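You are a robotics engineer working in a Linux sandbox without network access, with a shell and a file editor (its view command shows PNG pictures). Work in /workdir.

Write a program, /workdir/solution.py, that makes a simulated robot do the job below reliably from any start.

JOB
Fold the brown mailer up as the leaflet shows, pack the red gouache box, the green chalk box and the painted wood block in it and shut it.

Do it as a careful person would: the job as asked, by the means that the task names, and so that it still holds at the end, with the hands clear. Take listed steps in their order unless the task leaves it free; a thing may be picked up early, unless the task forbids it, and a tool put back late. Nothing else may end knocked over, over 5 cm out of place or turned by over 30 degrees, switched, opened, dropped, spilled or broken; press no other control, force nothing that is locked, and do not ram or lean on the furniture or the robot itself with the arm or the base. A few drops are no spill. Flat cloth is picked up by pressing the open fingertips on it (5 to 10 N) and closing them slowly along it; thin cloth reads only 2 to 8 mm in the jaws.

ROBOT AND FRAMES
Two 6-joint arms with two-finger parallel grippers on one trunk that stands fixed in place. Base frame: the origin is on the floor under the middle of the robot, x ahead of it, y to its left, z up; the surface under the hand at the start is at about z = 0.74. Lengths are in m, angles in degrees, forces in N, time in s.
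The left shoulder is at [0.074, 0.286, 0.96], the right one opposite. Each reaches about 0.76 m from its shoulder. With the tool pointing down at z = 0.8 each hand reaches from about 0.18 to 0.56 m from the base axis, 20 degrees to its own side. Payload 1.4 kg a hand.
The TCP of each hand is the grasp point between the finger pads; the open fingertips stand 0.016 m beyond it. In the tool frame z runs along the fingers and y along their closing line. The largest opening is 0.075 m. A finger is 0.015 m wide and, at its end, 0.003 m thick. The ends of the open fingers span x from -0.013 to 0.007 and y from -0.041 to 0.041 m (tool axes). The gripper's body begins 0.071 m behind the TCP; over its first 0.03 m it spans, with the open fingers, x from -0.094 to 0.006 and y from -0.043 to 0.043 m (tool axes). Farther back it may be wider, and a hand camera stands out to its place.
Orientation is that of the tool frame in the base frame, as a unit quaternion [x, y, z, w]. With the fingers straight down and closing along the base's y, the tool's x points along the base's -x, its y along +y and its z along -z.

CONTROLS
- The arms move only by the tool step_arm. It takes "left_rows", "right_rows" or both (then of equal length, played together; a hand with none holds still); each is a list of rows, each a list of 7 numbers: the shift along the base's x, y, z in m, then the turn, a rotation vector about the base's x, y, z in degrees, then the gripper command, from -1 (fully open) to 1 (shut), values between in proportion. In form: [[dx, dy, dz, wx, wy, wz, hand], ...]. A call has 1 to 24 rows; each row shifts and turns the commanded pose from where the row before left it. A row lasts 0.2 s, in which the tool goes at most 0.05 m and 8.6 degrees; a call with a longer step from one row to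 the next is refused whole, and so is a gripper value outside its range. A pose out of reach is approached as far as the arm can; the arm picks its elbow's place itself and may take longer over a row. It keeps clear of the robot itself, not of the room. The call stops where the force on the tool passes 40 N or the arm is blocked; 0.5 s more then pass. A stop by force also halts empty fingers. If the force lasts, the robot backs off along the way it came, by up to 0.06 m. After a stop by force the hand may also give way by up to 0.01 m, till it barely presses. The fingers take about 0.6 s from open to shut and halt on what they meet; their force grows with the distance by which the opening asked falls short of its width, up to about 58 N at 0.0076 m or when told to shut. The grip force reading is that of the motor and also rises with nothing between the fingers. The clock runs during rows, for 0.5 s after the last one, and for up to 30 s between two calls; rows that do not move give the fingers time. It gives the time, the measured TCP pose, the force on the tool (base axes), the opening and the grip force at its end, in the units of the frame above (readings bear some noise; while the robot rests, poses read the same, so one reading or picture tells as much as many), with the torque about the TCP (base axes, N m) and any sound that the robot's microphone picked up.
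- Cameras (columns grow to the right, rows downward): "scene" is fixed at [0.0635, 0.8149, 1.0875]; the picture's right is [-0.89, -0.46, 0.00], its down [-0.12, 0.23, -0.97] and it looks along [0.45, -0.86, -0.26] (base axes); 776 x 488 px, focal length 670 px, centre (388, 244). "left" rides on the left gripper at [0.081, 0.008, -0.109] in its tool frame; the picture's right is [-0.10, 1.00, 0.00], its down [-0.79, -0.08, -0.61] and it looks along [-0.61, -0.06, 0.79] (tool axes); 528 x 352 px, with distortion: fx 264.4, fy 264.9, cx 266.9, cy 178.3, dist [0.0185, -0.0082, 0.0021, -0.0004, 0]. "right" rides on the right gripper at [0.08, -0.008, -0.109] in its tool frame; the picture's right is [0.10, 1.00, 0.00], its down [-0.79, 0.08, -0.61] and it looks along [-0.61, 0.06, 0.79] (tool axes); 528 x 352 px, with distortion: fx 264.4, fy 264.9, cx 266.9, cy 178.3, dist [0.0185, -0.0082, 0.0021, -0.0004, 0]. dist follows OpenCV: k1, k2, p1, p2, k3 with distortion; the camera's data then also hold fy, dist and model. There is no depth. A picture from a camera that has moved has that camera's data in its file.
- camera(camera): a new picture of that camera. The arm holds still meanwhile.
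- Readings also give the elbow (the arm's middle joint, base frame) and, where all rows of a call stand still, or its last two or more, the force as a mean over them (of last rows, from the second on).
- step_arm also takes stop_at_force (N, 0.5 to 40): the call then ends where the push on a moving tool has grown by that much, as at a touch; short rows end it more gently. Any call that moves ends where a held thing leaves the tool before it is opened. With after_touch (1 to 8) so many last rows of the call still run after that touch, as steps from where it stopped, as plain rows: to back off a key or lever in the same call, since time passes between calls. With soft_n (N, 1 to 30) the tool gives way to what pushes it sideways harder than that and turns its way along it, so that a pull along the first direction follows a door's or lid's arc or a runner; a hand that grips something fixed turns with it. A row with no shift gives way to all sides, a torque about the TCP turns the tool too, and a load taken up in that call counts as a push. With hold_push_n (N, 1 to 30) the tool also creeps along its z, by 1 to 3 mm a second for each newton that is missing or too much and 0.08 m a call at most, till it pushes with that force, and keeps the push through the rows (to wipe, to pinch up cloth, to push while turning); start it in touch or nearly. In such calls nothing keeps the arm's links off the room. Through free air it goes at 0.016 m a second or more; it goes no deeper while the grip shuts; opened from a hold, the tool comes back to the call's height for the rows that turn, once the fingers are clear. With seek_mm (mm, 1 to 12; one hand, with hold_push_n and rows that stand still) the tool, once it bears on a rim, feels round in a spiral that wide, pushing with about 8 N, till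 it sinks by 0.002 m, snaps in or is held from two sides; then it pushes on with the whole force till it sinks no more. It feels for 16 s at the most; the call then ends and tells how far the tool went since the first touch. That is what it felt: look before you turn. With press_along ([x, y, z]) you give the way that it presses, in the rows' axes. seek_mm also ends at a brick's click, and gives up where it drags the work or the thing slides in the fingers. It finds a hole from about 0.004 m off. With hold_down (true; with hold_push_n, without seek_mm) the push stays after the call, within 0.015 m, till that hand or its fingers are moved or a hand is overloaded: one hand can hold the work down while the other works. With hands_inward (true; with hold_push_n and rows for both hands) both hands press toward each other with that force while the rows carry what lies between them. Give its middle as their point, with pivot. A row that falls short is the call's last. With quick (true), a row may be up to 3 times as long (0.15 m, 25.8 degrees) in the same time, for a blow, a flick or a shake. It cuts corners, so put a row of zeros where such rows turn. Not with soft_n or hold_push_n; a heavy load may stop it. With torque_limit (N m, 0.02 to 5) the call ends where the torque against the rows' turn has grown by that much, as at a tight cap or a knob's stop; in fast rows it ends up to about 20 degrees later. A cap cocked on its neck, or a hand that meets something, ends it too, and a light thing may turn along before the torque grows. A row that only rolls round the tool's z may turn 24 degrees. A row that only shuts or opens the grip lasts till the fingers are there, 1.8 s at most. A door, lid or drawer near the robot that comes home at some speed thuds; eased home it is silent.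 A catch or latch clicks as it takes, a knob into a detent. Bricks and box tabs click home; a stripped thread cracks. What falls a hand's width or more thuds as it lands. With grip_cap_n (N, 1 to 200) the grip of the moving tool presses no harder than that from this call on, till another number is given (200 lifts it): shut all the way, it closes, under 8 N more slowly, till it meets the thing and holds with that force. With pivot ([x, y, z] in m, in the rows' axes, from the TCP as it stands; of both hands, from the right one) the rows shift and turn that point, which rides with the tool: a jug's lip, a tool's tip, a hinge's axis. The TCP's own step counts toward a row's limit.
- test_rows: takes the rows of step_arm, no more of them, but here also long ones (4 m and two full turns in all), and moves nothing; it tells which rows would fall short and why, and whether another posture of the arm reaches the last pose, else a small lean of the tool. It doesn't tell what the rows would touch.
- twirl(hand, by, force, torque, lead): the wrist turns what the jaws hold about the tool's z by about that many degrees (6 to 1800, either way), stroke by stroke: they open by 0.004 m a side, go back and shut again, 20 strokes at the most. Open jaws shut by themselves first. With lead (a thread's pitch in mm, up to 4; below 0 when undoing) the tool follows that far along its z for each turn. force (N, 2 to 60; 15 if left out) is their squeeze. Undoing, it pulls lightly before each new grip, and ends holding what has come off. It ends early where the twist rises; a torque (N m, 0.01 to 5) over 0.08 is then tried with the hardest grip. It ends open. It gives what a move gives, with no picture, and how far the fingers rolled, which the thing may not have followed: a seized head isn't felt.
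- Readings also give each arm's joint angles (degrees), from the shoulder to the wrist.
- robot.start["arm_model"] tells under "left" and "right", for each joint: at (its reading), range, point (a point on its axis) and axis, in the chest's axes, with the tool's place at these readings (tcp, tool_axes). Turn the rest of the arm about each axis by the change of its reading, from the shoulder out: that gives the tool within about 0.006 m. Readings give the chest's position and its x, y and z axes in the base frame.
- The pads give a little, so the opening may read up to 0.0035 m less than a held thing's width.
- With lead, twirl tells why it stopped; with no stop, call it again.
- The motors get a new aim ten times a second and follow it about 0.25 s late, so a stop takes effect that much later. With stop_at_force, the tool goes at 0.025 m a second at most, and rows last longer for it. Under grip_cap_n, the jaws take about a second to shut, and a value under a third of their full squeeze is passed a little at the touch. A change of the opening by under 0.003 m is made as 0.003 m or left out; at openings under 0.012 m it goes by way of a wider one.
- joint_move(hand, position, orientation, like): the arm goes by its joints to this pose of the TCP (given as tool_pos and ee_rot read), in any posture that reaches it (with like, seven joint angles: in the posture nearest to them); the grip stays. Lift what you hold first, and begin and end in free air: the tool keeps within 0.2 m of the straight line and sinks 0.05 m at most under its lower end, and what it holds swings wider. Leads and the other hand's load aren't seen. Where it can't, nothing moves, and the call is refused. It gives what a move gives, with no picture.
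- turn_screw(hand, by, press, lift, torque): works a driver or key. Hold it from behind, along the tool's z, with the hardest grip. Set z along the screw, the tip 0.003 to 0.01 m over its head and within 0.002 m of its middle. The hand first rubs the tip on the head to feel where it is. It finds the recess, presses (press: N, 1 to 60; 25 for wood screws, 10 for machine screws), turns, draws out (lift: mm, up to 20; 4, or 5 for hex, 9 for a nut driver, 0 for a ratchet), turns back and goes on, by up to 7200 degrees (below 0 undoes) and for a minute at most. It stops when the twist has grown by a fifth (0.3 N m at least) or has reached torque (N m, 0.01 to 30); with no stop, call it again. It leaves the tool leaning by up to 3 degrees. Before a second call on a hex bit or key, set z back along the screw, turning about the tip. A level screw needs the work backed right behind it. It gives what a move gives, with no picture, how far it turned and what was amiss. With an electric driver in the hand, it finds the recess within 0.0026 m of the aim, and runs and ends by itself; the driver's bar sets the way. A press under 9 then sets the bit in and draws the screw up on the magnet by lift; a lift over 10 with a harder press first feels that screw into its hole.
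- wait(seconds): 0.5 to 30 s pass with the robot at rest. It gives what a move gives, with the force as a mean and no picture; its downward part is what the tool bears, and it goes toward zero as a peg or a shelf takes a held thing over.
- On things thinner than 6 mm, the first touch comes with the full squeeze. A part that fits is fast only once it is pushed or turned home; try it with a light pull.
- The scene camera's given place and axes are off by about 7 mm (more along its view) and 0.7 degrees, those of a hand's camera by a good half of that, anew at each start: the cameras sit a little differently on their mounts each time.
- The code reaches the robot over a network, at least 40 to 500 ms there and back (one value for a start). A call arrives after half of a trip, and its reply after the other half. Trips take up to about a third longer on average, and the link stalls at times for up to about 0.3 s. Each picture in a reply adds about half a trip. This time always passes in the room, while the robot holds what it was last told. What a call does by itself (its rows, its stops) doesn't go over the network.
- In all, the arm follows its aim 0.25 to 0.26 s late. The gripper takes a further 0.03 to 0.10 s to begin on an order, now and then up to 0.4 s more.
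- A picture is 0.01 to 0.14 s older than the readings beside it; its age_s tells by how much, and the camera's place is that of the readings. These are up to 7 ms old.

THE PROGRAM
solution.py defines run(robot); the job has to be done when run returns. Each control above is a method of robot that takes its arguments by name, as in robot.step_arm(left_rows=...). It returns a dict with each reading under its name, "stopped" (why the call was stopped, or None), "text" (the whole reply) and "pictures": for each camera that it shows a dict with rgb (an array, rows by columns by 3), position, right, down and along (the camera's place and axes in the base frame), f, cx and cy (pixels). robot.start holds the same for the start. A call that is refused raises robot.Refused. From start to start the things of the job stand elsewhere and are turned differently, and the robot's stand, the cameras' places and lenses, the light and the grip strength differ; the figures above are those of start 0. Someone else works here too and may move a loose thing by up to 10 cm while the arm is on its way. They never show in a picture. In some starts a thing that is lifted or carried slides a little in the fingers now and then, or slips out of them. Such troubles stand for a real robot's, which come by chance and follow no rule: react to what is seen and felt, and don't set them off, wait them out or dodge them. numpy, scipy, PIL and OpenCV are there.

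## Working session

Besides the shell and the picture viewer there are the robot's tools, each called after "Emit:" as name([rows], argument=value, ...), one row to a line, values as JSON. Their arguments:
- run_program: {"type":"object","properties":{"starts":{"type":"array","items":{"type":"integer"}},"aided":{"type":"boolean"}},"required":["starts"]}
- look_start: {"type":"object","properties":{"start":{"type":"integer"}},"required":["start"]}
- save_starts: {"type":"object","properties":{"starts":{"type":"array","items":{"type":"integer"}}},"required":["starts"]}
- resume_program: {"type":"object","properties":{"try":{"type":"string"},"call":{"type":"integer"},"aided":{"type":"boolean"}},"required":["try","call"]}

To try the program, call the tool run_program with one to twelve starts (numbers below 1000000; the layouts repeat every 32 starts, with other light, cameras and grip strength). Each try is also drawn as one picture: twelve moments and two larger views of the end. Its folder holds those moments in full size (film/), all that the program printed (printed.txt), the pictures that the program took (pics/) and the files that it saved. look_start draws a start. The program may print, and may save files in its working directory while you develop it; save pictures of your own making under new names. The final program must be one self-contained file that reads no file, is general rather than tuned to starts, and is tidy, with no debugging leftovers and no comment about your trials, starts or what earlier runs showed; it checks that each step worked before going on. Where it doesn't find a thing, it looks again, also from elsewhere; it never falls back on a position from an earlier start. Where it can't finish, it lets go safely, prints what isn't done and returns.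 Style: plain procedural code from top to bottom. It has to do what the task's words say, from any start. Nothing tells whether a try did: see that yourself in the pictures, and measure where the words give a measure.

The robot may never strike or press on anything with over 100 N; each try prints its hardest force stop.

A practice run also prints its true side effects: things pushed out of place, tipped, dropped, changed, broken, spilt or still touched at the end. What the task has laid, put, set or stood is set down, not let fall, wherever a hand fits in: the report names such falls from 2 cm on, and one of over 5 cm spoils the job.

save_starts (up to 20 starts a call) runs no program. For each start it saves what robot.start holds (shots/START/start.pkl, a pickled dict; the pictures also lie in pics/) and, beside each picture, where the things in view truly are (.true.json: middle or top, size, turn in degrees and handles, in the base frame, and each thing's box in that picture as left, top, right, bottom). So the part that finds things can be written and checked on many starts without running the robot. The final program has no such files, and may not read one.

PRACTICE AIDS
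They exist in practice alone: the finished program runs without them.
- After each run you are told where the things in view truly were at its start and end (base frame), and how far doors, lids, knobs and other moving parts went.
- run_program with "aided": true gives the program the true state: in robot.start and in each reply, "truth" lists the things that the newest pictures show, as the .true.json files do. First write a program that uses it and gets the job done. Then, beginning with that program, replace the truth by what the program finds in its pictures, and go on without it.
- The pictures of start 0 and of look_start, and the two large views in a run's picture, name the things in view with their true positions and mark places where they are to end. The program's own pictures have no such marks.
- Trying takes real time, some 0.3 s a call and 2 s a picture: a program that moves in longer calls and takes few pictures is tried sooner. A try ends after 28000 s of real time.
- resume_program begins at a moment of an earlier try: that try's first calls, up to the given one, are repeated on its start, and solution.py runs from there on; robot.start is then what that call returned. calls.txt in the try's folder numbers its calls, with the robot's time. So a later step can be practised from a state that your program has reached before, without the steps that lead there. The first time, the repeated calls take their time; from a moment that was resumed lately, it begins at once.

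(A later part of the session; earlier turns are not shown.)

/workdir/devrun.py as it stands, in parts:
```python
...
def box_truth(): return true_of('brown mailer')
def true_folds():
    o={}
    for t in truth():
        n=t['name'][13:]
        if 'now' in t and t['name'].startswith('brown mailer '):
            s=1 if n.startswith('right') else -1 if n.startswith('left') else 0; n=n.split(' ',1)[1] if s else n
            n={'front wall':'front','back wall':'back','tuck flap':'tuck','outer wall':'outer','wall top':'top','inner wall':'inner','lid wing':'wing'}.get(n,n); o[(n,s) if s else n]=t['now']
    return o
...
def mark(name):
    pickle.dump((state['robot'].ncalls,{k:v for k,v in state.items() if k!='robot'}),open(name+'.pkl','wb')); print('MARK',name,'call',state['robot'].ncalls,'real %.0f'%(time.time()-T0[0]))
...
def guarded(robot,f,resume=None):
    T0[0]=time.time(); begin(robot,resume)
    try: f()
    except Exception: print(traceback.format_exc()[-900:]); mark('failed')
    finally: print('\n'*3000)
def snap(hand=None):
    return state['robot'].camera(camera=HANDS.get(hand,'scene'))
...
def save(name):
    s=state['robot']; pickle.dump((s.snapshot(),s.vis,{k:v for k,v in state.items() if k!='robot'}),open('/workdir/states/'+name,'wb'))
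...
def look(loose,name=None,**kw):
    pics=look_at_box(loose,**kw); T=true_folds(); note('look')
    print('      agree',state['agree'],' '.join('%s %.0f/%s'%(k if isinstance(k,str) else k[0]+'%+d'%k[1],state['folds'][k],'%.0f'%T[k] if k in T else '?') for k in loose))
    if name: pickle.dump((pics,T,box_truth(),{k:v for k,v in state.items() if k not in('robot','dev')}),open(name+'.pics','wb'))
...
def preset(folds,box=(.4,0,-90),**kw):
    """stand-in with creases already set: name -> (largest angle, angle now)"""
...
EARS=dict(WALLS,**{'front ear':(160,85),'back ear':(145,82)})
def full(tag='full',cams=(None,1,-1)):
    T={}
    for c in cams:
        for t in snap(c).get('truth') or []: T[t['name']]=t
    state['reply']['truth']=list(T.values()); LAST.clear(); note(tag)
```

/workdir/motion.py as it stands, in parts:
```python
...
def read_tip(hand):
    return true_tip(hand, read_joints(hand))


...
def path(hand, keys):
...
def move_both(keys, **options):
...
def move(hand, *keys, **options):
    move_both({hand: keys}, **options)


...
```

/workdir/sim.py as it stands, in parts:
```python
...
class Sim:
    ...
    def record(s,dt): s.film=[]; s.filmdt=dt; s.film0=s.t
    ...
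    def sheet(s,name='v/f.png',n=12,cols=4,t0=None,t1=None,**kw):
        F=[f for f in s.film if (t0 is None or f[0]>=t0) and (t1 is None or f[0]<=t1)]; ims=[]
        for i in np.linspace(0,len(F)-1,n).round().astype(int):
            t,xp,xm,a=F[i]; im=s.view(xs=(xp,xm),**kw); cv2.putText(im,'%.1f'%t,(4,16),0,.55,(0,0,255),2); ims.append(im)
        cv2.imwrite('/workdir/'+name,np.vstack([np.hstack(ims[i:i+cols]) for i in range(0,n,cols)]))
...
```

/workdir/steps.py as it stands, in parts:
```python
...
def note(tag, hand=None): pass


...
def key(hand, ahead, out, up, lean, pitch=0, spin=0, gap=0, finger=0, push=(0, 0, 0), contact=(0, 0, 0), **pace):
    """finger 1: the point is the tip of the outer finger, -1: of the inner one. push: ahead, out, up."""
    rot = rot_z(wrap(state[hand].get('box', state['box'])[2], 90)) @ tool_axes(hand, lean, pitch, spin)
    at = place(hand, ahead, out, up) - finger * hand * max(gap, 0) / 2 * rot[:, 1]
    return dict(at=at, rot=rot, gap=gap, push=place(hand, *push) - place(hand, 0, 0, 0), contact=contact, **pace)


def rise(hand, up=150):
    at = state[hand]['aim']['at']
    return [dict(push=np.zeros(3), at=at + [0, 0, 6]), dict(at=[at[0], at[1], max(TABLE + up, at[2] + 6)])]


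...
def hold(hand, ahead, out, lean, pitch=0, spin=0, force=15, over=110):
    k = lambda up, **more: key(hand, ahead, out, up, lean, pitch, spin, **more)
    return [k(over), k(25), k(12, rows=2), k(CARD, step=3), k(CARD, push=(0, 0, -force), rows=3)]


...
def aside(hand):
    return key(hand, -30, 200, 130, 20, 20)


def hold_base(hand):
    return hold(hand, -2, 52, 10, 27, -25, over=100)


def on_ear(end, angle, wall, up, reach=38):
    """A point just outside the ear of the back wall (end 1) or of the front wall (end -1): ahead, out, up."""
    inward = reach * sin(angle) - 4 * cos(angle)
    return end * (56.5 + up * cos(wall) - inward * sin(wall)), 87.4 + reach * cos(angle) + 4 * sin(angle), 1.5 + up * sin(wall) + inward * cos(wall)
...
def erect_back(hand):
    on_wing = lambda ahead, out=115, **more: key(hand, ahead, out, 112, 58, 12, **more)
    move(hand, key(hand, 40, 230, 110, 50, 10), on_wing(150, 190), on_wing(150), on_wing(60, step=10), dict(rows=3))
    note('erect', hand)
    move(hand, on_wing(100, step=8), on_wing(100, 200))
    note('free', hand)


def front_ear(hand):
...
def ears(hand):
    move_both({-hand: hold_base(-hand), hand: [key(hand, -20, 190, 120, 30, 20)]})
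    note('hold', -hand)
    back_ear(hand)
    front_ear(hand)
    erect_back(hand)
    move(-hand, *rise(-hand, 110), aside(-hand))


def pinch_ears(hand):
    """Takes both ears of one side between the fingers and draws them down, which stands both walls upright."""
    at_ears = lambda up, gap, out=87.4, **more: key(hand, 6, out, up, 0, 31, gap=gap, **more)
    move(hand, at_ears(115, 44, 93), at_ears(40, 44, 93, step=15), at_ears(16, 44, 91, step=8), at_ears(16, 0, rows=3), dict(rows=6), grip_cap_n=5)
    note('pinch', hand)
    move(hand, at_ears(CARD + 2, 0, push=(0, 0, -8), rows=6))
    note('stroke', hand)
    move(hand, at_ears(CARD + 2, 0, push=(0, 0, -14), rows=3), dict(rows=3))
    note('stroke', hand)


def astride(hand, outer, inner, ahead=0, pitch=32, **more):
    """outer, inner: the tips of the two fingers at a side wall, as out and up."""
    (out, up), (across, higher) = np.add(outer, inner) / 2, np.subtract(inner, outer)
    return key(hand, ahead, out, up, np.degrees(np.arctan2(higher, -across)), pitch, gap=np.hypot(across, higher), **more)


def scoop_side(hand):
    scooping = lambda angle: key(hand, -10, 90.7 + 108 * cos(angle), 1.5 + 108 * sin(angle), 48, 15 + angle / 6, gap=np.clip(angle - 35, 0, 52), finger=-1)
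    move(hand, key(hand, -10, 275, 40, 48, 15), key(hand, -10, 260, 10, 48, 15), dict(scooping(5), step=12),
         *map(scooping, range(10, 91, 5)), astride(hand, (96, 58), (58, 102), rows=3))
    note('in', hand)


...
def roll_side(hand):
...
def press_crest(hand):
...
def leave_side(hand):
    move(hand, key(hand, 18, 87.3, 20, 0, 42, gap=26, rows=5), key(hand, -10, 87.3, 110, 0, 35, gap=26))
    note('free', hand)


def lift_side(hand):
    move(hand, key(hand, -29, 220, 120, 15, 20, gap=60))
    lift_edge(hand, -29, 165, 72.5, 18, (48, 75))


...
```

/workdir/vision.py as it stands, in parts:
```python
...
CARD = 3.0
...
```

```bash
cd /workdir && python3 - <<'E'
s=open('/workdir/steps.py').read()
s=s.replace("move(hand, on_wing(100, step=8), on_wing(100, 200))","move(hand, on_wing(100, step=8), on_wing(100, 200), aside(hand))")
s=s.replace("return key(hand, -30, 200, 130, 20, 20)","return key(hand, -35, 200, 120, 20, 25)")
s=s.replace("""def hold_base(hand):
    return hold(hand, -2, 52, 10, 27, -25, over=100)
""","""def hold_base(hand):
    return [key(hand, -30, 52, 105, 10, 30, -25), *hold(hand, 3, 52, 10, 30, -25, over=60)]


def release_base(hand):
    return [key(hand, 3, 52, 10, 10, 30, -25, rows=2), key(hand, 0, 52, 60, 10, 30, -25), key(hand, -30, 52, 105, 10, 30, -25), aside(hand)]
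""")
s=s.replace("move(-hand, *rise(-hand, 110), aside(-hand))","move(-hand, *release_base(-hand))")
s=s.replace("key(hand, 6, out, up, 0, 31, gap=gap, **more)","key(hand, 9, out, up, 0, 37, gap=gap, **more)")
s=s.replace("move(hand, at_ears(115, 44, 93), at_ears(40","move(hand, key(hand, -20, 93, 105, 0, 37, gap=44), at_ears(65, 44, 93), at_ears(40")
s=s.replace("""    move(hand, at_ears(CARD + 2, 0, push=(0, 0, -14), rows=3), dict(rows=3))""","""    move(hand, at_ears(CARD + 2, 0, push=(0, 0, -14), rows=3), dict(rows=3), grip_cap_n=20)""")
s=s.replace("key(hand, -10, 87.3, 110, 0, 35, gap=26))","key(hand, 5, 87.3, 70, 0, 40, gap=26), key(hand, -25, 87.3, 105, 0, 35, gap=26), aside(hand))")
open('/workdir/steps.py','w').write(s)
E
cat > t3.py <<'E'
from devrun import *
s=preset({'front wall':(143,85),'back wall':(138,72),'tuck flap':(70,8)}); s.record(.5); t0=s.t
try:
    ears(1); state["box"]=box_truth(); ears(-1); state["box"]=box_truth(); save('ears')
    pinch_ears(-1); lift_side(1); scoop_side(1); roll_side(1); press_crest(1); leave_side(1)
    leave_side(-1); move(1,*hold_base(1)); note('hold',1)
    lift_side(-1); scoop_side(-1); roll_side(-1); press_crest(-1); leave_side(-1); move(1,*release_base(1)); note('end',1); save('box')
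except Trouble as e: print(e)
E
python3 t3.py | cut -c1-170 | sed 's/[lr]f-*1|base [0-9]* *//g; s/rf-*1|rO [0-9]* *//g; s/rf-*1|r[fb]e [0-9]* *//g' | tail -n +10
```

```text
 16  44 erect  l e(3,0,1) w1 F(0,0,0) g0 B=89 Lid=3 lW=13  {lf-1|lW 1 rf-1|Lid 2}
 17  47 free   l e(0,-2,1) w0 F(0,0,0) g0 B=85 Lid=1 lW=3  {lf-1|lW 1 rf-1|Lid 1}
 19  54 hold   l e(0,1,3) w0 F(-6,3,31) g0 box(0,0,0)  {}
 21  59 sweep  r e(0,2,0) w0 F(0,1,0) g0 rbe=50  {lf1|Lid 1}
 22  61 sweep  r e(1,3,-3) w1 F(0,1,0) g0 rbe=96  {}
 23  63 sweep  r e(1,2,-1) w1 F(0,1,1) g0 B=75 rbe=147  {}
 25  68 free   r e(2,3,2) w1 F(0,0,0) g0 rbe=90 box(1,-1,0)  {}
 27  77 sweep  r e(-19,42,4) w12 F(-17,31,35) g63 F=94 rfe=39 box(3,-1,0)  {lf-1|F 14}
 28  80 over   r e(19,66,4) w15 F(-7,29,23) g10 rfe=46 box(5,0,0)  {lf-1|F 12 }
 29  83 free   r e(5,1,4) w1 F(0,0,0) g54 F=89 rfe=24  {lf-1|F 12 }
 31  90 erect  r e(3,0,1) w1 F(1,0,0) g0 B=89 rW=14  {rf1|rW 1 lf1|Lid 2}
 32  94 free   r e(0,-2,1) w0 F(0,0,0) g0 B=85 rW=4  {lf1|Lid 1 rf1|rW 1}
 34 102 pinch  r e(-1,-1,-1) w1 F(0,0,0) g3 box(2,2,0)  {}
 35 104 stroke r e(-5,-1,2) w1 F(-3,2,12) g3 F=87 B=92 rfe=19  {}
 36 106 stroke r e(-5,-1,1) w1 F(-3,3,19) g3  {}
 39 115 top    l e(-1,-4,1) w1 F(-1,4,4) g60 Lid=-2 lt=7 lI=46  {lf1|table 11 lf1|lI 14 lmotor|T 1}
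 42 126 top    l e(0,-5,-4) w2 F(0,3,1) g60 F=64 Lid=-4 T=10 lfe=64 lO=8 lt=9 lI=65 box(3,3,0)  {lf1|lI 19 lmotor|T 2 lf-1|lI 
 43 128 set    l e(0,3,0) w1 F(0,0,0) g60 F=66 Lid=-2 T=23 lfe=34 lO=1 lt=2 lI=34  {lmotor|T 1 lf1|lI 1 lf-1|lfe 2 }
 45 136 in     l e(47,77,-11) w20 F(-5,24,9) g57 F=49 lfe=48 lO=39 lt=8 lI=50 box(31,-19,-14)  {lf-1|lI 26}
 46 138 100    l e(27,40,9) w12 F(1,7,4) g52 F=47 lbe=131 lfe=46 lO=37 lt=16 lI=112 box(32,-20,-15)  {lf-1|lI 24 }
 47 139 140    l e(20,16,22) w7 F(0,4,7) g40 F=42 lbe=166 lfe=50 lO=43 lI=120  {lf-1|lI 9 lf1|lI 7}
 48 140 150    l e(19,2,32) w6 F(-8,4,16) g26  {lf1|lI 12 lf-1|lI 10 }
 49 142 16N    l e(21,-3,47) w8 F(-20,4,39) g20 lt=18 box(34,-21,-15)  {lf1|lI 15 lf-1|lI 11 }
 50 145 drag   l e(10,14,-2) w5 F(0,6,13) g36 F=48 lbe=102 lfe=4 lO=0 lt=41 lI=143 CLEAR35  {lf1|lI 33 lf-1|lI 23 lf-1|lO 6
 51 147 22     l e(10,12,-2) w5 F(2,0,14) g22 lt=38 lI=146 CLEAR42  {lf1|lfe 1 lf1|lI 14 lf-1|lO 18}
 52 149 shut   l e(9,16,-2) w5 F(1,1,14) g0 lfe=6  {lf1|lfe 1 lf1|lI 14 lf-1|lI 16}
 53 152 free   l e(2,3,0) w1 F(0,0,0) g0 F=52 lfe=0 lO=24 lt=22 lI=91  {lf1|lfe 2 lf1|lI 8 lf-1|lI 9 lf-1|lO 5}
 54 155 free   r e(1,3,0) w1 F(0,0,0) g0 B=82 rbe=88 box(31,-8,-17)  {}
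 55 159 hold   l e(0,1,3) w0 F(2,0,11) g0  {}
 58 168 top    r e(3,-10,1) w2 F(3,3,2) g60 rt=7 rI=46 lO=22 box(37,-7,-15)  {rf-1|table 16 rf-1|rI 8}
 61 180 top    r e(-1,-10,-6) w2 F(-1,1,0) g60 rI=72 box(41,-7,-14)  {rf-1|rI 11 rf1|rI 2 rf-1|table 18}
 62 182 set    r e(0,3,0) w1 F(0,0,0) g60 rt=2 rI=39 box(42,-7,-13)  {rf-1|rI 1}
 64 189 in     r e(-1,-1,0) w0 F(0,0,0) g58 rfe=21 rO=3 rI=72 box(46,-7,-11)  {rf1|rI 1 rf-1|rI 2}
 65 191 100    r e(-1,-2,0) w0 F(0,0,0) g52  {}
 66 192 140    r e(-1,-1,-1) w0 F(0,0,0) g40 box(47,-7,-11) CLEAR44  {}
 67 194 150    r e(-2,0,-1) w0 F(0,0,0) g26 CLEAR39  {}
 68 196 16N    r e(-11,9,-5) w3 F(-9,3,26) g20 box(49,-7,-10) CLEAR35  {}
 69 198 drag   r e(-10,19,-1) w6 F(-2,8,12) g35 box(50,-6,-10) CLEAR19  {}
 70 200 22     r e(-9,7,-2) w3 F(-8,1,24) g22 CLEAR27  {}
 71 202 shut   r e(-9,-4,-3) w2 F(-7,0,22) g0 CLEAR44  {}
 72 206 free   r e(1,3,0) w1 F(0,0,0) g0 box(51,-6,-10) CLEAR43  {}
 73 209 end    l e(1,3,0) w1 F(0,0,0) g0 box(47,-3,-10)  {}
```

```bash
cd /workdir && cat > t2.py <<'E'
from devrun import *
s=preset({'front wall':(143,85),'back wall':(138,82),'tuck flap':(70,8),'left front ear':(171,98),'left back ear':(145,85),'right back ear':(145,85)})
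move_both({1:hold_base(1),-1:[key(-1,5,150,55,46,30,20)]}); s.record(.25); t0=s.t
try: front_ear(-1)
except Trouble as e: print(e)
s.sheet(az=-140,el=25,dist=.4,at=(.38,-.1,.78),n=12,t0=t0+3,t1=t0+8)
E
python3 t2.py | cut -c1-250
```

```text
  3   3 preset F=85 B=82 T=23 rbe=85 lbe=85 lfe=99  {}
  6  16 sweep  r e(-1,3,-2) w1 F(0,1,0) g64 F=92 rfe=118 lfe=90  {lf1|lfe 2 rf-1|rfe 2}
  7  19 over   r e(2,1,-1) w1 F(-1,0,1) g10 F=89 rfe=169  {rf-1|rfe 3 lf1|lfe 1 rf1|F 3}
  8  22 free   r e(4,1,3) w1 F(0,0,0) g54 F=85 rfe=101  {rf1|F 1 rf-1|rfe 1 lf1|lfe 1}
```

View /workdir/v/f.png

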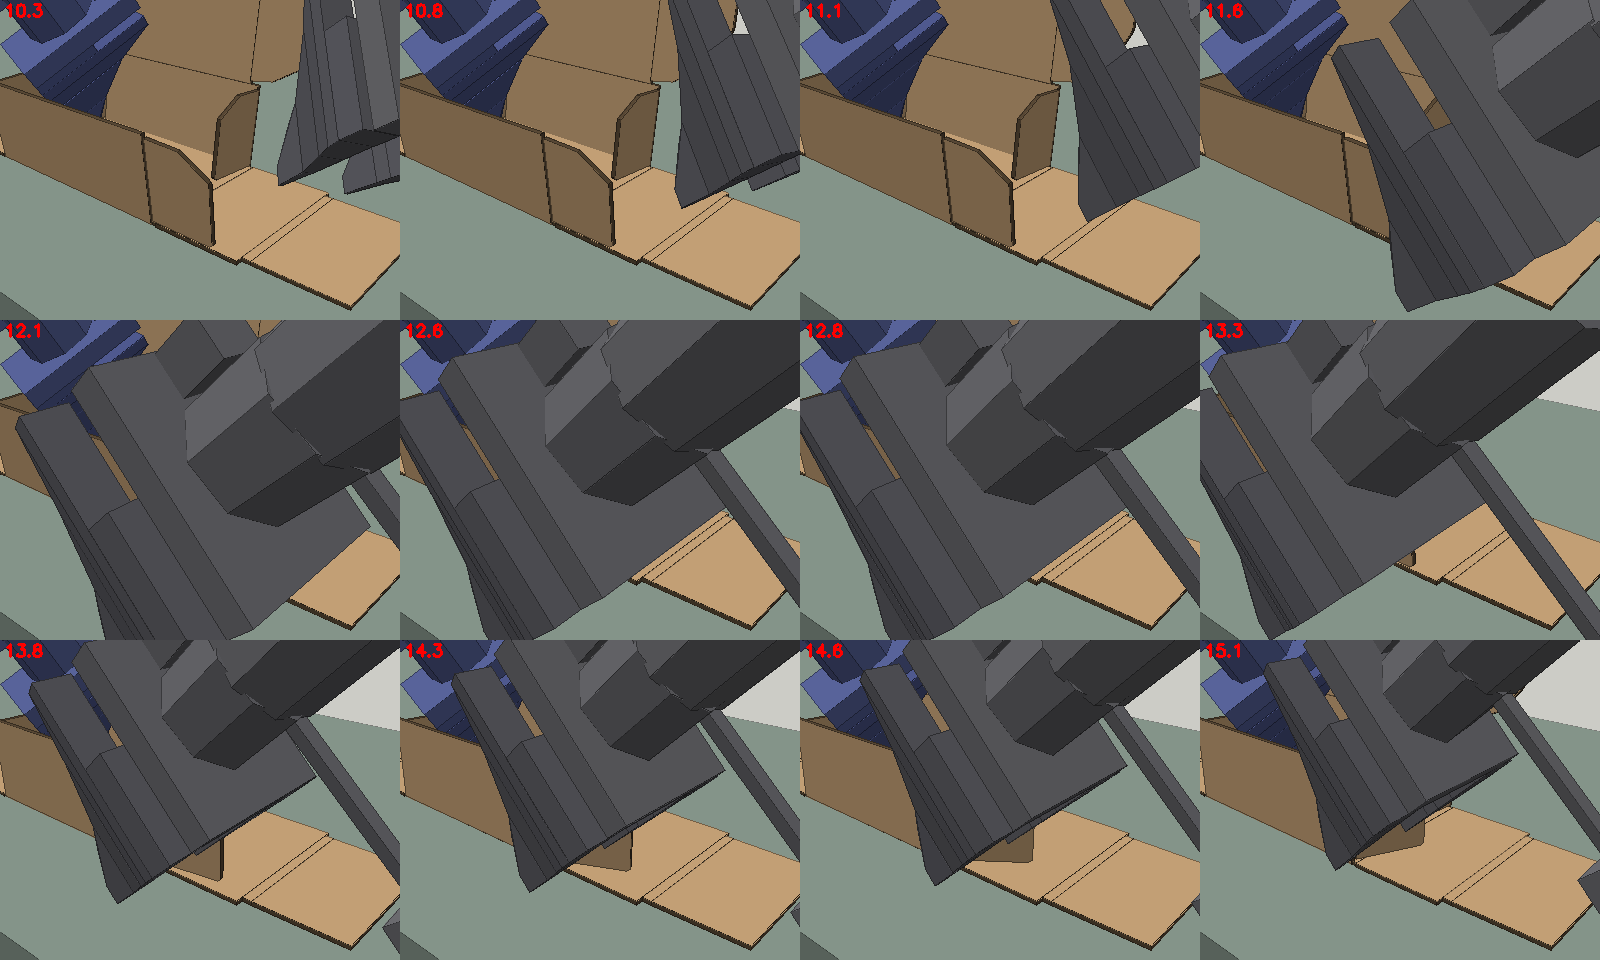

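```bash
cd /workdir
cat > t3.py <<'E'
from devrun import *
s=preset(dict(EARS,**{'front wall':(135,79),'back wall':(135,80),'tuck flap':(30,8)})); s.record(.5); t0=s.t
try:
    pinch_ears(-1); lift_side(1); scoop_side(1); roll_side(1); press_crest(1); leave_side(1)
    leave_side(-1); move(1,*hold_base(1)); note('hold',1)
    lift_side(-1); scoop_side(-1); roll_side(-1); press_crest(-1); leave_side(-1); move(1,*release_base(1)); note('end',1); save('box')
except Trouble as e: print(e)
E
python3 t3.py | cut -c1-200 | sed 's/[lr]f-*1|base [0-9]* *//g; s/rf-*1|rO [0-9] //g; s/rf-*1|r[fb]e [0-9] //g'
```

```text
  3   3 preset F=79 B=80 T=9 rbe=82 rfe=86 lbe=82 lfe=86  {}
  4   8 pinch  r e(-2,-2,-1) w1 F(0,0,0) g3 rbe=90 rfe=90 box(2,2,0)  {rf-1|rfe 3}
  5  10 stroke r e(-2,-2,2) w0 F(-2,1,10) g3 F=84 B=82  {rf-1|rO 2}
  6  12 stroke r e(-2,-2,2) w0 F(-3,2,20) g3  {rf-1|rO 2}
  9  21 top    l e(-1,-5,1) w1 F(-1,4,4) g60 lt=7 lI=46  {lf1|table 15 lf1|lI 23}
 12  32 top    l e(1,-12,-6) w3 F(0,1,0) g60 lO=4 lt=9 lI=74  {lf1|lI 13 lf-1|lI 2 lf1|table 26}
 13  34 set    l e(0,3,0) w1 F(0,0,0) g60 lO=2 lt=2 lI=40  {lf1|lI 1 rf-1|rO 2}
 15  42 in     l e(-3,0,-2) w1 F(-1,1,2) g58 lbe=90 lfe=91 lO=90 lt=5 lI=57  {lf1|lI 1 lf-1|lI 2 lf1|lO 13}
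 16  44 100    l e(-2,1,0) w0 F(-1,0,1) g52 lbe=95 lfe=97 lt=11 lI=102  {lf1|lO 10 lf-1|lI 3 rf-1|rO 3}
 17  45 140    l e(-1,0,1) w0 F(-1,1,2) g40 lbe=91 lfe=93 lI=128  {lf1|lO 6 lf-1|lI 3 rf-1|rO 3}
 18  46 150    l e(-1,1,5) w1 F(-3,3,3) g26 lfe=90 lt=25 lI=132  {lf-1|lI 11 lf1|lO 16}
 19  49 16N    l e(3,1,5) w1 F(-4,-1,19) g21 lt=40 lI=128 box(4,2,0)  {lf-1|lI 8 lf1|lO 6 lbody|lt 16}
 20  51 drag   l e(3,0,4) w1 F(-5,8,26) g36 lbe=93 lfe=94 lt=76 lI=85 CLEAR34  {lbody|lt 26 lf1|lO 6 lf-1|lI 2 rf-1|rO 6}
 21  53 22     l e(3,-1,4) w1 F(5,-2,12) g22 lbe=89 lfe=89 lI=92 CLEAR41  {lbody|lt 35 lf-1|lI 1 lf1|lO 18}
 22  55 shut   l e(4,3,3) w1 F(-5,1,20) g10 lt=86 lI=95  {lbody|lt 36 lf1|lO 15 lf-1|lI 22 rf-1|rO 7}
 23  58 free   l e(1,3,0) w1 F(0,0,0) g0 lt=82 lI=90  {lbody|lt 10 lf1|lO 13 lf-1|lI 10 rf1|rbe 16 rf-1|rO 7}
 24  62 free   r e(1,3,0) w1 F(0,0,0) g0 rbe=87 box(3,-3,0)  {rf-1|rO 11}
 25  66 hold   l e(2,-2,6) w1 F(-2,-2,20) g0 tilt5  {lf1|lI 5 }
 28  75 top    r e(-3,-5,0) w1 F(-1,4,4) g60 rO=-12 rt=8 rI=54 box(1,-4,-2) tilt3  {lf1|lI 6 rf1|rI 2 rf-1|table 18 rf-1|rI 15}
 31  86 top    r e(2,-13,-6) w3 F(0,1,0) g60 rO=0 rI=80 box(-1,-5,-3) tilt2  {lf1|lI 7 rf-1|rI 9 rf1|rI 2 rf-1|table 24}
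 32  88 set    r e(0,3,0) w1 F(0,0,0) g60 rO=2 rt=3 rI=44 tilt2  {lf1|lI 6 rf-1|rI 1}
 34  96 in     r e(-4,2,-2) w1 F(0,2,2) g58 rbe=93 rfe=94 rO=91 rt=6 rI=60 box(-4,-6,-5) tilt2  {lf1|lI 8 rf1|rI 1 rf-1|rO 5}
 35  97 100    r e(-4,2,-2) w1 F(-1,0,1) g52 rbe=97 rfe=100 rt=11 rI=104 box(-2,-4,-4)  {lf1|lI 12 rf1|rI 3 rf-1|rO 7}
 36  98 140    r e(-3,3,-1) w1 F(-1,1,2) g40 rbe=92 rfe=93 rI=130 CLEAR44  {lf1|lI 11 rf1|rI 2 rf-1|rO 6}
 37 100 150    r e(-3,4,6) w1 F(-7,8,8) g26 rbe=90 rfe=90 rt=26 CLEAR37  {lf1|lI 17 rf1|rI 11 rf-1|rO 13 lmotor|rmotor 10}
 38 102 16N    r e(4,4,5) w2 F(2,-2,17) g21 rt=47 rI=122 box(0,-3,-3) CLEAR34  {lmotor|rmotor 13 lf1|lI 19 rf1|rI 5 rf-1|rO 10 rbody|rt 26}
 39 105 drag   r e(5,2,5) w2 F(-6,10,26) g36 rbe=93 rfe=94 rt=76 rI=84 CLEAR18  {lf1|lI 12 rbody|rt 27 rf1|rI 1 lmotor|rmotor 6}
 40 106 22     r e(6,1,5) w3 F(-5,-2,24) g22 rbe=89 rfe=89 rO=89 rI=91 CLEAR26  {lmotor|rmotor 6 lf1|lI 16 rbody|rt 40 rf1|rI 1 rf-1|rO 11}
 41 109 shut   r e(6,5,3) w3 F(-5,4,23) g10 rt=87 rI=94 CLEAR43  {lf1|lI 14 rbody|rt 32 rf1|rI 11 rf-1|rO 14}
 42 112 free   r e(1,3,0) w1 F(0,0,0) g0 rt=82 rI=90 box(-1,-3,-4) CLEAR43  {lf1|lI 10 rbody|rt 16 rf1|rI 14 rf-1|rO 17}
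 43 115 end    l e(1,2,0) w0 F(0,0,0) g0 box(-4,2,-4)  {lf1|lI 6 }
```

```bash
cd /workdir && python3 - <<'E'
s=open('/workdir/steps.py').read()
s=s.replace("at_ears(16, 44, 91, step=8), at_ears(16, 0, rows=3), dict(rows=6), grip_cap_n=5)","at_ears(21, 44, 91, step=8), at_ears(21, 0, rows=3), dict(rows=6), grip_cap_n=5)")
s=s.replace("def astride","""def grip_side(hand):
    at_side = lambda up, gap, **more: key(hand, 9, 87.3, up, 0, 37, gap=gap, **more)
    move(hand, key(hand, -20, 87.3, 105, 0, 37, gap=40), at_side(65, 40), at_side(22, 40, step=15), at_side(22, 0, rows=3), dict(rows=4),
         at_side(22, 0, push=(0, 0, -14), rows=3), grip_cap_n=30)
    note('grip', hand)


def astride""",1)
s=s.replace("move(hand, key(hand, 18, 87.3, 20, 0, 42, gap=26, rows=5),","move(hand, dict(push=np.zeros(3), gap=26, rows=5),")
open('/workdir/steps.py','w').write(s)
E
cat > solution.py <<'E'
import sys; sys.path.insert(0,'/workdir')
from devrun import *
def tell():
    T=true_folds(); print('     ',' '.join('%s=%.0f'%(k if isinstance(k,str) else k[0][:3]+'%+d'%k[1],v) for k,v in T.items() if 'wing' not in k),'tips up',[round(read_tip(h)[0][2]-TABLE) for h in HANDS])
def go():
    W={'front':8,'back':8}
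    ears(1); ears(-1); state['folds'].update({(n,s):83 for n in('front ear','back ear') for s in(1,-1)},front=80,back=82); look(W,'ears'); full(); mark('ears')
    move(1,aside(1)); move(-1,aside(-1))
    pinch_ears(-1); full(); snap(-1); lift_side(1); mark('lifted'); scoop_side(1); roll_side(1); tell(); press_crest(1); tell(); snap(); leave_side(1); full(); mark('left')
    leave_side(-1); grip_side(1); lift_side(-1); scoop_side(-1); roll_side(-1); tell(); press_crest(-1); tell(); leave_side(-1); leave_side(1); full(); mark('sides')
def run(robot): guarded(robot,go,('038_start15','box'))
E
python3 -c "import solution"
```

```text
(no output)
```

Emit:
resume_program(try="runs/038_start15", call=122, aided=true)

```text
start 15: the program ran to its end; ended at 458 s after 76 calls; force stops 1, the hardest at 40 N; side effects: order box is still touched; order box left front ear is still touched; picture: runs/039_start15/film.png
truly, at the start (base frame, m): brown mailer middle [0.4, -0.052, 0.741], turned -86.0 degrees; red gouache box middle [0.382, -0.353, 0.748], turned -162.0 degrees; brown mailer inside top [0.404, -0.051, 0.743], turned -86.0 degrees; green chalk box middle [0.55, -0.374, 0.748], turned -155.0 degrees; painted wood block middle [0.47, 0.342, 0.748], turned 14.0 degrees; brown mailer left front ear middle [0.303, 0.055, 0.741], turned to -0.0 degrees (shut 90.0, open 0.0); brown mailer left outer wall middle [0.391, 0.074, 0.741], turned to -0.0 degrees (shut 90.0, open 0.0); brown mailer left wall top middle [0.389, 0.111, 0.741], turned to 0.0 degrees (shut 90.0, open 0.0); brown mailer left inner wall middle [0.386, 0.149, 0.741], turned to 0.0 degrees (shut 90.0, open 0.0); brown mailer front wall middle [0.309, -0.058, 0.741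], turned to 0.0 degrees (shut 90.0, open 0.0); brown mailer left back ear middle [0.482, 0.067, 0.741], turned to 0.0 degrees (shut 90.0, open 0.0); brown mailer right front ear middle [0.318, -0.17, 0.741], turned to -0.0 degrees (shut 90.0, open 0.0); brown mailer back wall middle [0.491, -0.045, 0.741], turned to -0.0 degrees (shut 90.0, open 0.0); brown mailer right outer wall middle [0.408, -0.177, 0.741], turned to -0.0 degrees (shut 90.0, open 0.0); brown mailer left lid wing middle [0.573, 0.065, 0.741], turned to 0.0 degrees (shut 90.0, open 0.0); brown mailer right wall top middle [0.411, -0.215, 0.741], turned to 0.0 degrees (shut 90.0, open 0.0)
truly, at the end (base frame, m): brown mailer middle [0.394, 0.001, 0.744], turned -89.0 degrees; red gouache box middle [0.382, -0.353, 0.748], turned -162.0 degrees; brown mailer inside top [0.398, 0.001, 0.745], turned -89.0 degrees; green chalk box middle [0.55, -0.374, 0.748], turned -155.0 degrees; painted wood block middle [0.47, 0.342, 0.748], turned 14.0 degrees; brown mailer left front ear middle [0.341, 0.111, 0.776], turned to 25.7 degrees (shut 90.0, open 0.0); brown mailer left outer wall middle [0.392, 0.126, 0.742], turned to 1.5 degrees (shut 90.0, open 0.0); brown mailer right inner wall middle [0.398, -0.195, 0.766], turned to 8.3 degrees (shut 90.0, open 0.0); brown mailer left back ear middle [0.441, 0.112, 0.776], turned to 30.3 degrees (shut 90.0, open 0.0); brown mailer left wall top middle [0.392, 0.164, 0.742], turned to 2.1 degrees (shut 90.0, open 0.0); brown mailer right wall top middle [0.397, -0.162, 0.749], turned to 18.9 degrees (shut 90.0, open 0.0); brown mailer front wall middle [0.331, 0.001, 0.777], turned to 79.0 degrees (shut 90.0, open 0.0); brown mailer left inner wall middle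 [0.391, 0.195, 0.762], turned to 33.8 degrees (shut 90.0, open 0.0); brown mailer back wall middle [0.456, 0.003, 0.778], turned to 82.3 degrees (shut 90.0, open 0.0); brown mailer right outer wall middle [0.396, -0.125, 0.747], turned to -0.6 degrees (shut 90.0, open 0.0); brown mailer left lid wing middle [0.466, 0.11, 0.864], turned to 1.4 degrees (shut 90.0, open 0.0)
truly, parts that move: brown mailer left front ear turns from 90 (shut) to 0 (open) degrees: -0 at the start, -13 to 44.1 on the way, 25.7 at the end; brown mailer left outer wall turns from 90 (shut) to 0 (open) degrees: -0 at the start, -0 to 2 on the way, 1.5 at the end; brown mailer left wall top turns from 90 (shut) to 0 (open) degrees: 0 at the start, 0 to 15.5 on the way, 2.1 at the end; brown mailer left inner wall turns from 90 (shut) to 0 (open) degrees: 0 at the start, 0 to 77.3 on the way, 33.8 at the end; brown mailer front wall turns from 90 (shut) to 0 (open) degrees: 0 at the start, 0 to 142.7 on the way, 79 at the end; brown mailer left back ear turns from 90 (shut) to 0 (open) degrees: 0 at the start, -11.6 to 56.2 on the way, 30.3 at the end; brown mailer right front ear turns from 90 (shut) to 0 (open) degrees: -0 at the start, -13 to 168.8 on the way, 81.3 at the end; brown mailer back wall turns from 90 (shut) to 0 (open) degrees: -0 at the start, -0 to 141.7 on the way, 82.3 at the end
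```

```bash
cd /workdir && ./last 200
```

```text
/workdir/runs/039_start15
123 266 hold   r e(-8,2,1) w2 F(-3,1,23) g0 F=84 B=72 box(-1,-5,0)
125 271 sweep  l e(8,8,-1) w2 F(3,3,-1) g0 lbe=23 B=96
126 272 sweep  l e(18,16,0) w6 F(2,5,3) g0 lbe=52 B=93
127 274 sweep  l e(23,28,-1) w8 F(-1,10,5) g0 lbe=56 B=90
129 281 free   l e(7,2,5) w2 F(1,-1,-2) g0 lbe=30 B=84 box(-7,-3,4)
131 290 sweep  l e(1,-1,-1) w1 F(-1,1,2) g64 lfe=39
132 293 over   l e(-10,1,-4) w2 F(1,0,-1) g10 lfe=27 F=86 B=81 box(-5,-4,2)
133 295 free   l e(10,-1,2) w2 F(-1,-1,-2) g53 lfe=28
135 303 erect  l e(2,0,-4) w2 F(3,1,-1) g0 B=90
136 307 free   l e(2,-5,5) w2 F(2,1,0) g0 B=82
138 314 hold   l e(-4,-2,-2) w2 F(-3,1,21) g0
140 319 sweep  r e(-7,6,-8) w2 F(3,2,-1) g0 rbe=52 B=86
141 321 sweep  r e(-1,8,-6) w2 F(1,2,1) g0 rbe=86 B=84
142 322 sweep  r e(-1,4,-3) w1 F(-1,2,2) g0 rbe=135 B=69
144 329 free   r e(7,1,4) w2 F(2,-2,-1) g0 rbe=78
146 338 sweep  r e(1,6,-4) w2 F(-1,2,1) g64 rfe=106 F=81
147 341 over   r e(2,3,-2) w2 F(-1,0,0) g10 rfe=169 F=90
148 343 free   r e(5,-4,5) w2 F(-1,-1,-1) g53 F=79 rfe=85
150 351 erect  r e(3,2,-3) w2 F(4,1,-2) g0 rW=10 B=91
151 355 free   r e(-1,-6,5) w2 F(2,0,0) g0 B=83
155 360 look   rW=2 box(-1,-5,-1)
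      agree 423 front 74/? back 85/?
158 360 full   lfe=29 rfe=85 rbe=78 lbe=30 box(-1,-5,-1)
MARK ears call 158 real 760
161 371 pinch  r e(-3,0,-4) w1 F(-1,2,0) g10 rbe=85 F=79 B=82
162 373 stroke r e(-5,1,1) w1 F(-1,2,23) g3 F=83 B=92 box(0,-2,-1)
163 375 stroke r e(-7,2,0) w2 F(-2,3,26) g3
166 375 full   rfe=85 rbe=85 F=83 B=92 lfe=29 box(0,-2,-1)
170 385 top    l e(-2,-1,-1) w1 F(0,5,0) g60 lI=35 lt=15 lbe=30
173 396 top    l e(4,5,-5) w2 F(0,5,0) g60 lI=56 lfe=44 lO=2
174 398 set    l e(-2,5,-1) w2 F(1,0,0) g60 lI=26 lt=2 lfe=39
MARK lifted call 174 real 1111
176 406 in     l e(0,1,-2) w1 F(-1,1,2) g59 rbe=87 lO=0
177 408 100    l e(-3,-1,-3) w1 F(-2,2,0) g52
178 409 140    l e(-3,-1,-3) w1 F(-2,2,2) g40 rfe=87
179 410 150    l e(-2,1,-2) w1 F(-1,1,2) g26
      fro+1=87 bac+1=87 out+1=0 bac-1=30 fro-1=39 out-1=0 top+1=-0 back=92 top-1=2 front=83 tips up [26, 5]
180 413 16N    l e(-12,11,-9) w4 F(-4,1,19) g20 lfe=17 lI=35
181 416 drag   l e(-14,19,-6) w6 F(-10,10,27) g35
182 417 22     l e(-11,12,-6) w4 F(-5,-1,18) g23 lfe=12
183 420 shut   l e(-11,1,-7) w2 F(-3,-3,13) g0 lfe=22
      fro+1=87 bac+1=87 out+1=0 out-1=0 fro-1=22 bac-1=30 top+1=-0 top-1=2 front=83 back=92 inn+1=0 tips up [3, 6]
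185 423 free   l e(2,4,1) w2 F(2,-1,-1) g0 lfe=27
188 423 full   rfe=87 rbe=88 F=83 B=92 lI=35 lfe=27 box(1,-2,-1)
MARK left call 188 real 1407
189 427 free   r e(-1,4,2) w1 F(1,0,-1) g0 lI=34 lt=2 rfe=81 lbe=30
190 433 grip   l e(-21,7,-19) w5 F(1,-1,13) g0 lO=2 F=79 B=82 tilt2
193 442 top    r e(-2,-2,-3) w1 F(0,5,-1) g60 rI=19 rt=22 box(0,0,-1) tilt2
196 453 top    r e(-3,-1,-7) w1 F(-1,3,2) g60 lfe=26 rI=23 rt=45 rbe=78 box(1,2,-1) tilt1
197 455 set    r e(-3,3,-2) w1 F(3,0,-1) g60 rI=8 rt=19 tilt1
009, 0.266]
left_contact_force: [-1.9, 1.8, 5.3]
left_moment: [0.1, 0.09, 0.02]
left_finger_gap: 0.0
left_gripper_force: 29.8
left_joint angles: [38.8, 29.1, 0.0, 127.5, -2.1, 108.0, 35.3]
left_elbow: [0.1758, 0.207, 1.191]
right_tool_pos: [0.3823, -0.2498, 0.7582]
right_ee_rot: [0.015, 0.915, 0.389, 0.106]
right_contact_force: [-1.2, 1.1, 1.0]
right_moment: [0.01, 0.0, 0.0]
right_finger_gap: 0.027
right_gripper_force: 0.0
right_joint angles: [-12.4, 40.6, 0.0, 119.0, 16.3, 42.6, -8.7]
right_elbow: [0.247, -0.341, 1.161]
right joints allow a turn about the tool's z of: [130.0, -110.0]
chest position: [-0.0001, -0.0, 0.96]
chest axes: [[1.0, 0.0, 0.0001], [0.0, 1.0, 0.0], [-0.0001, 0.0, 1.0]]
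stops so far: 1, the hardest at 40 N
stopped in row 11 (right hand): the force on the tool passed its limit at 40 N (the readings are from after the stop); the commanded pose is now the measured one
MARK failed call 198 real 1674
```

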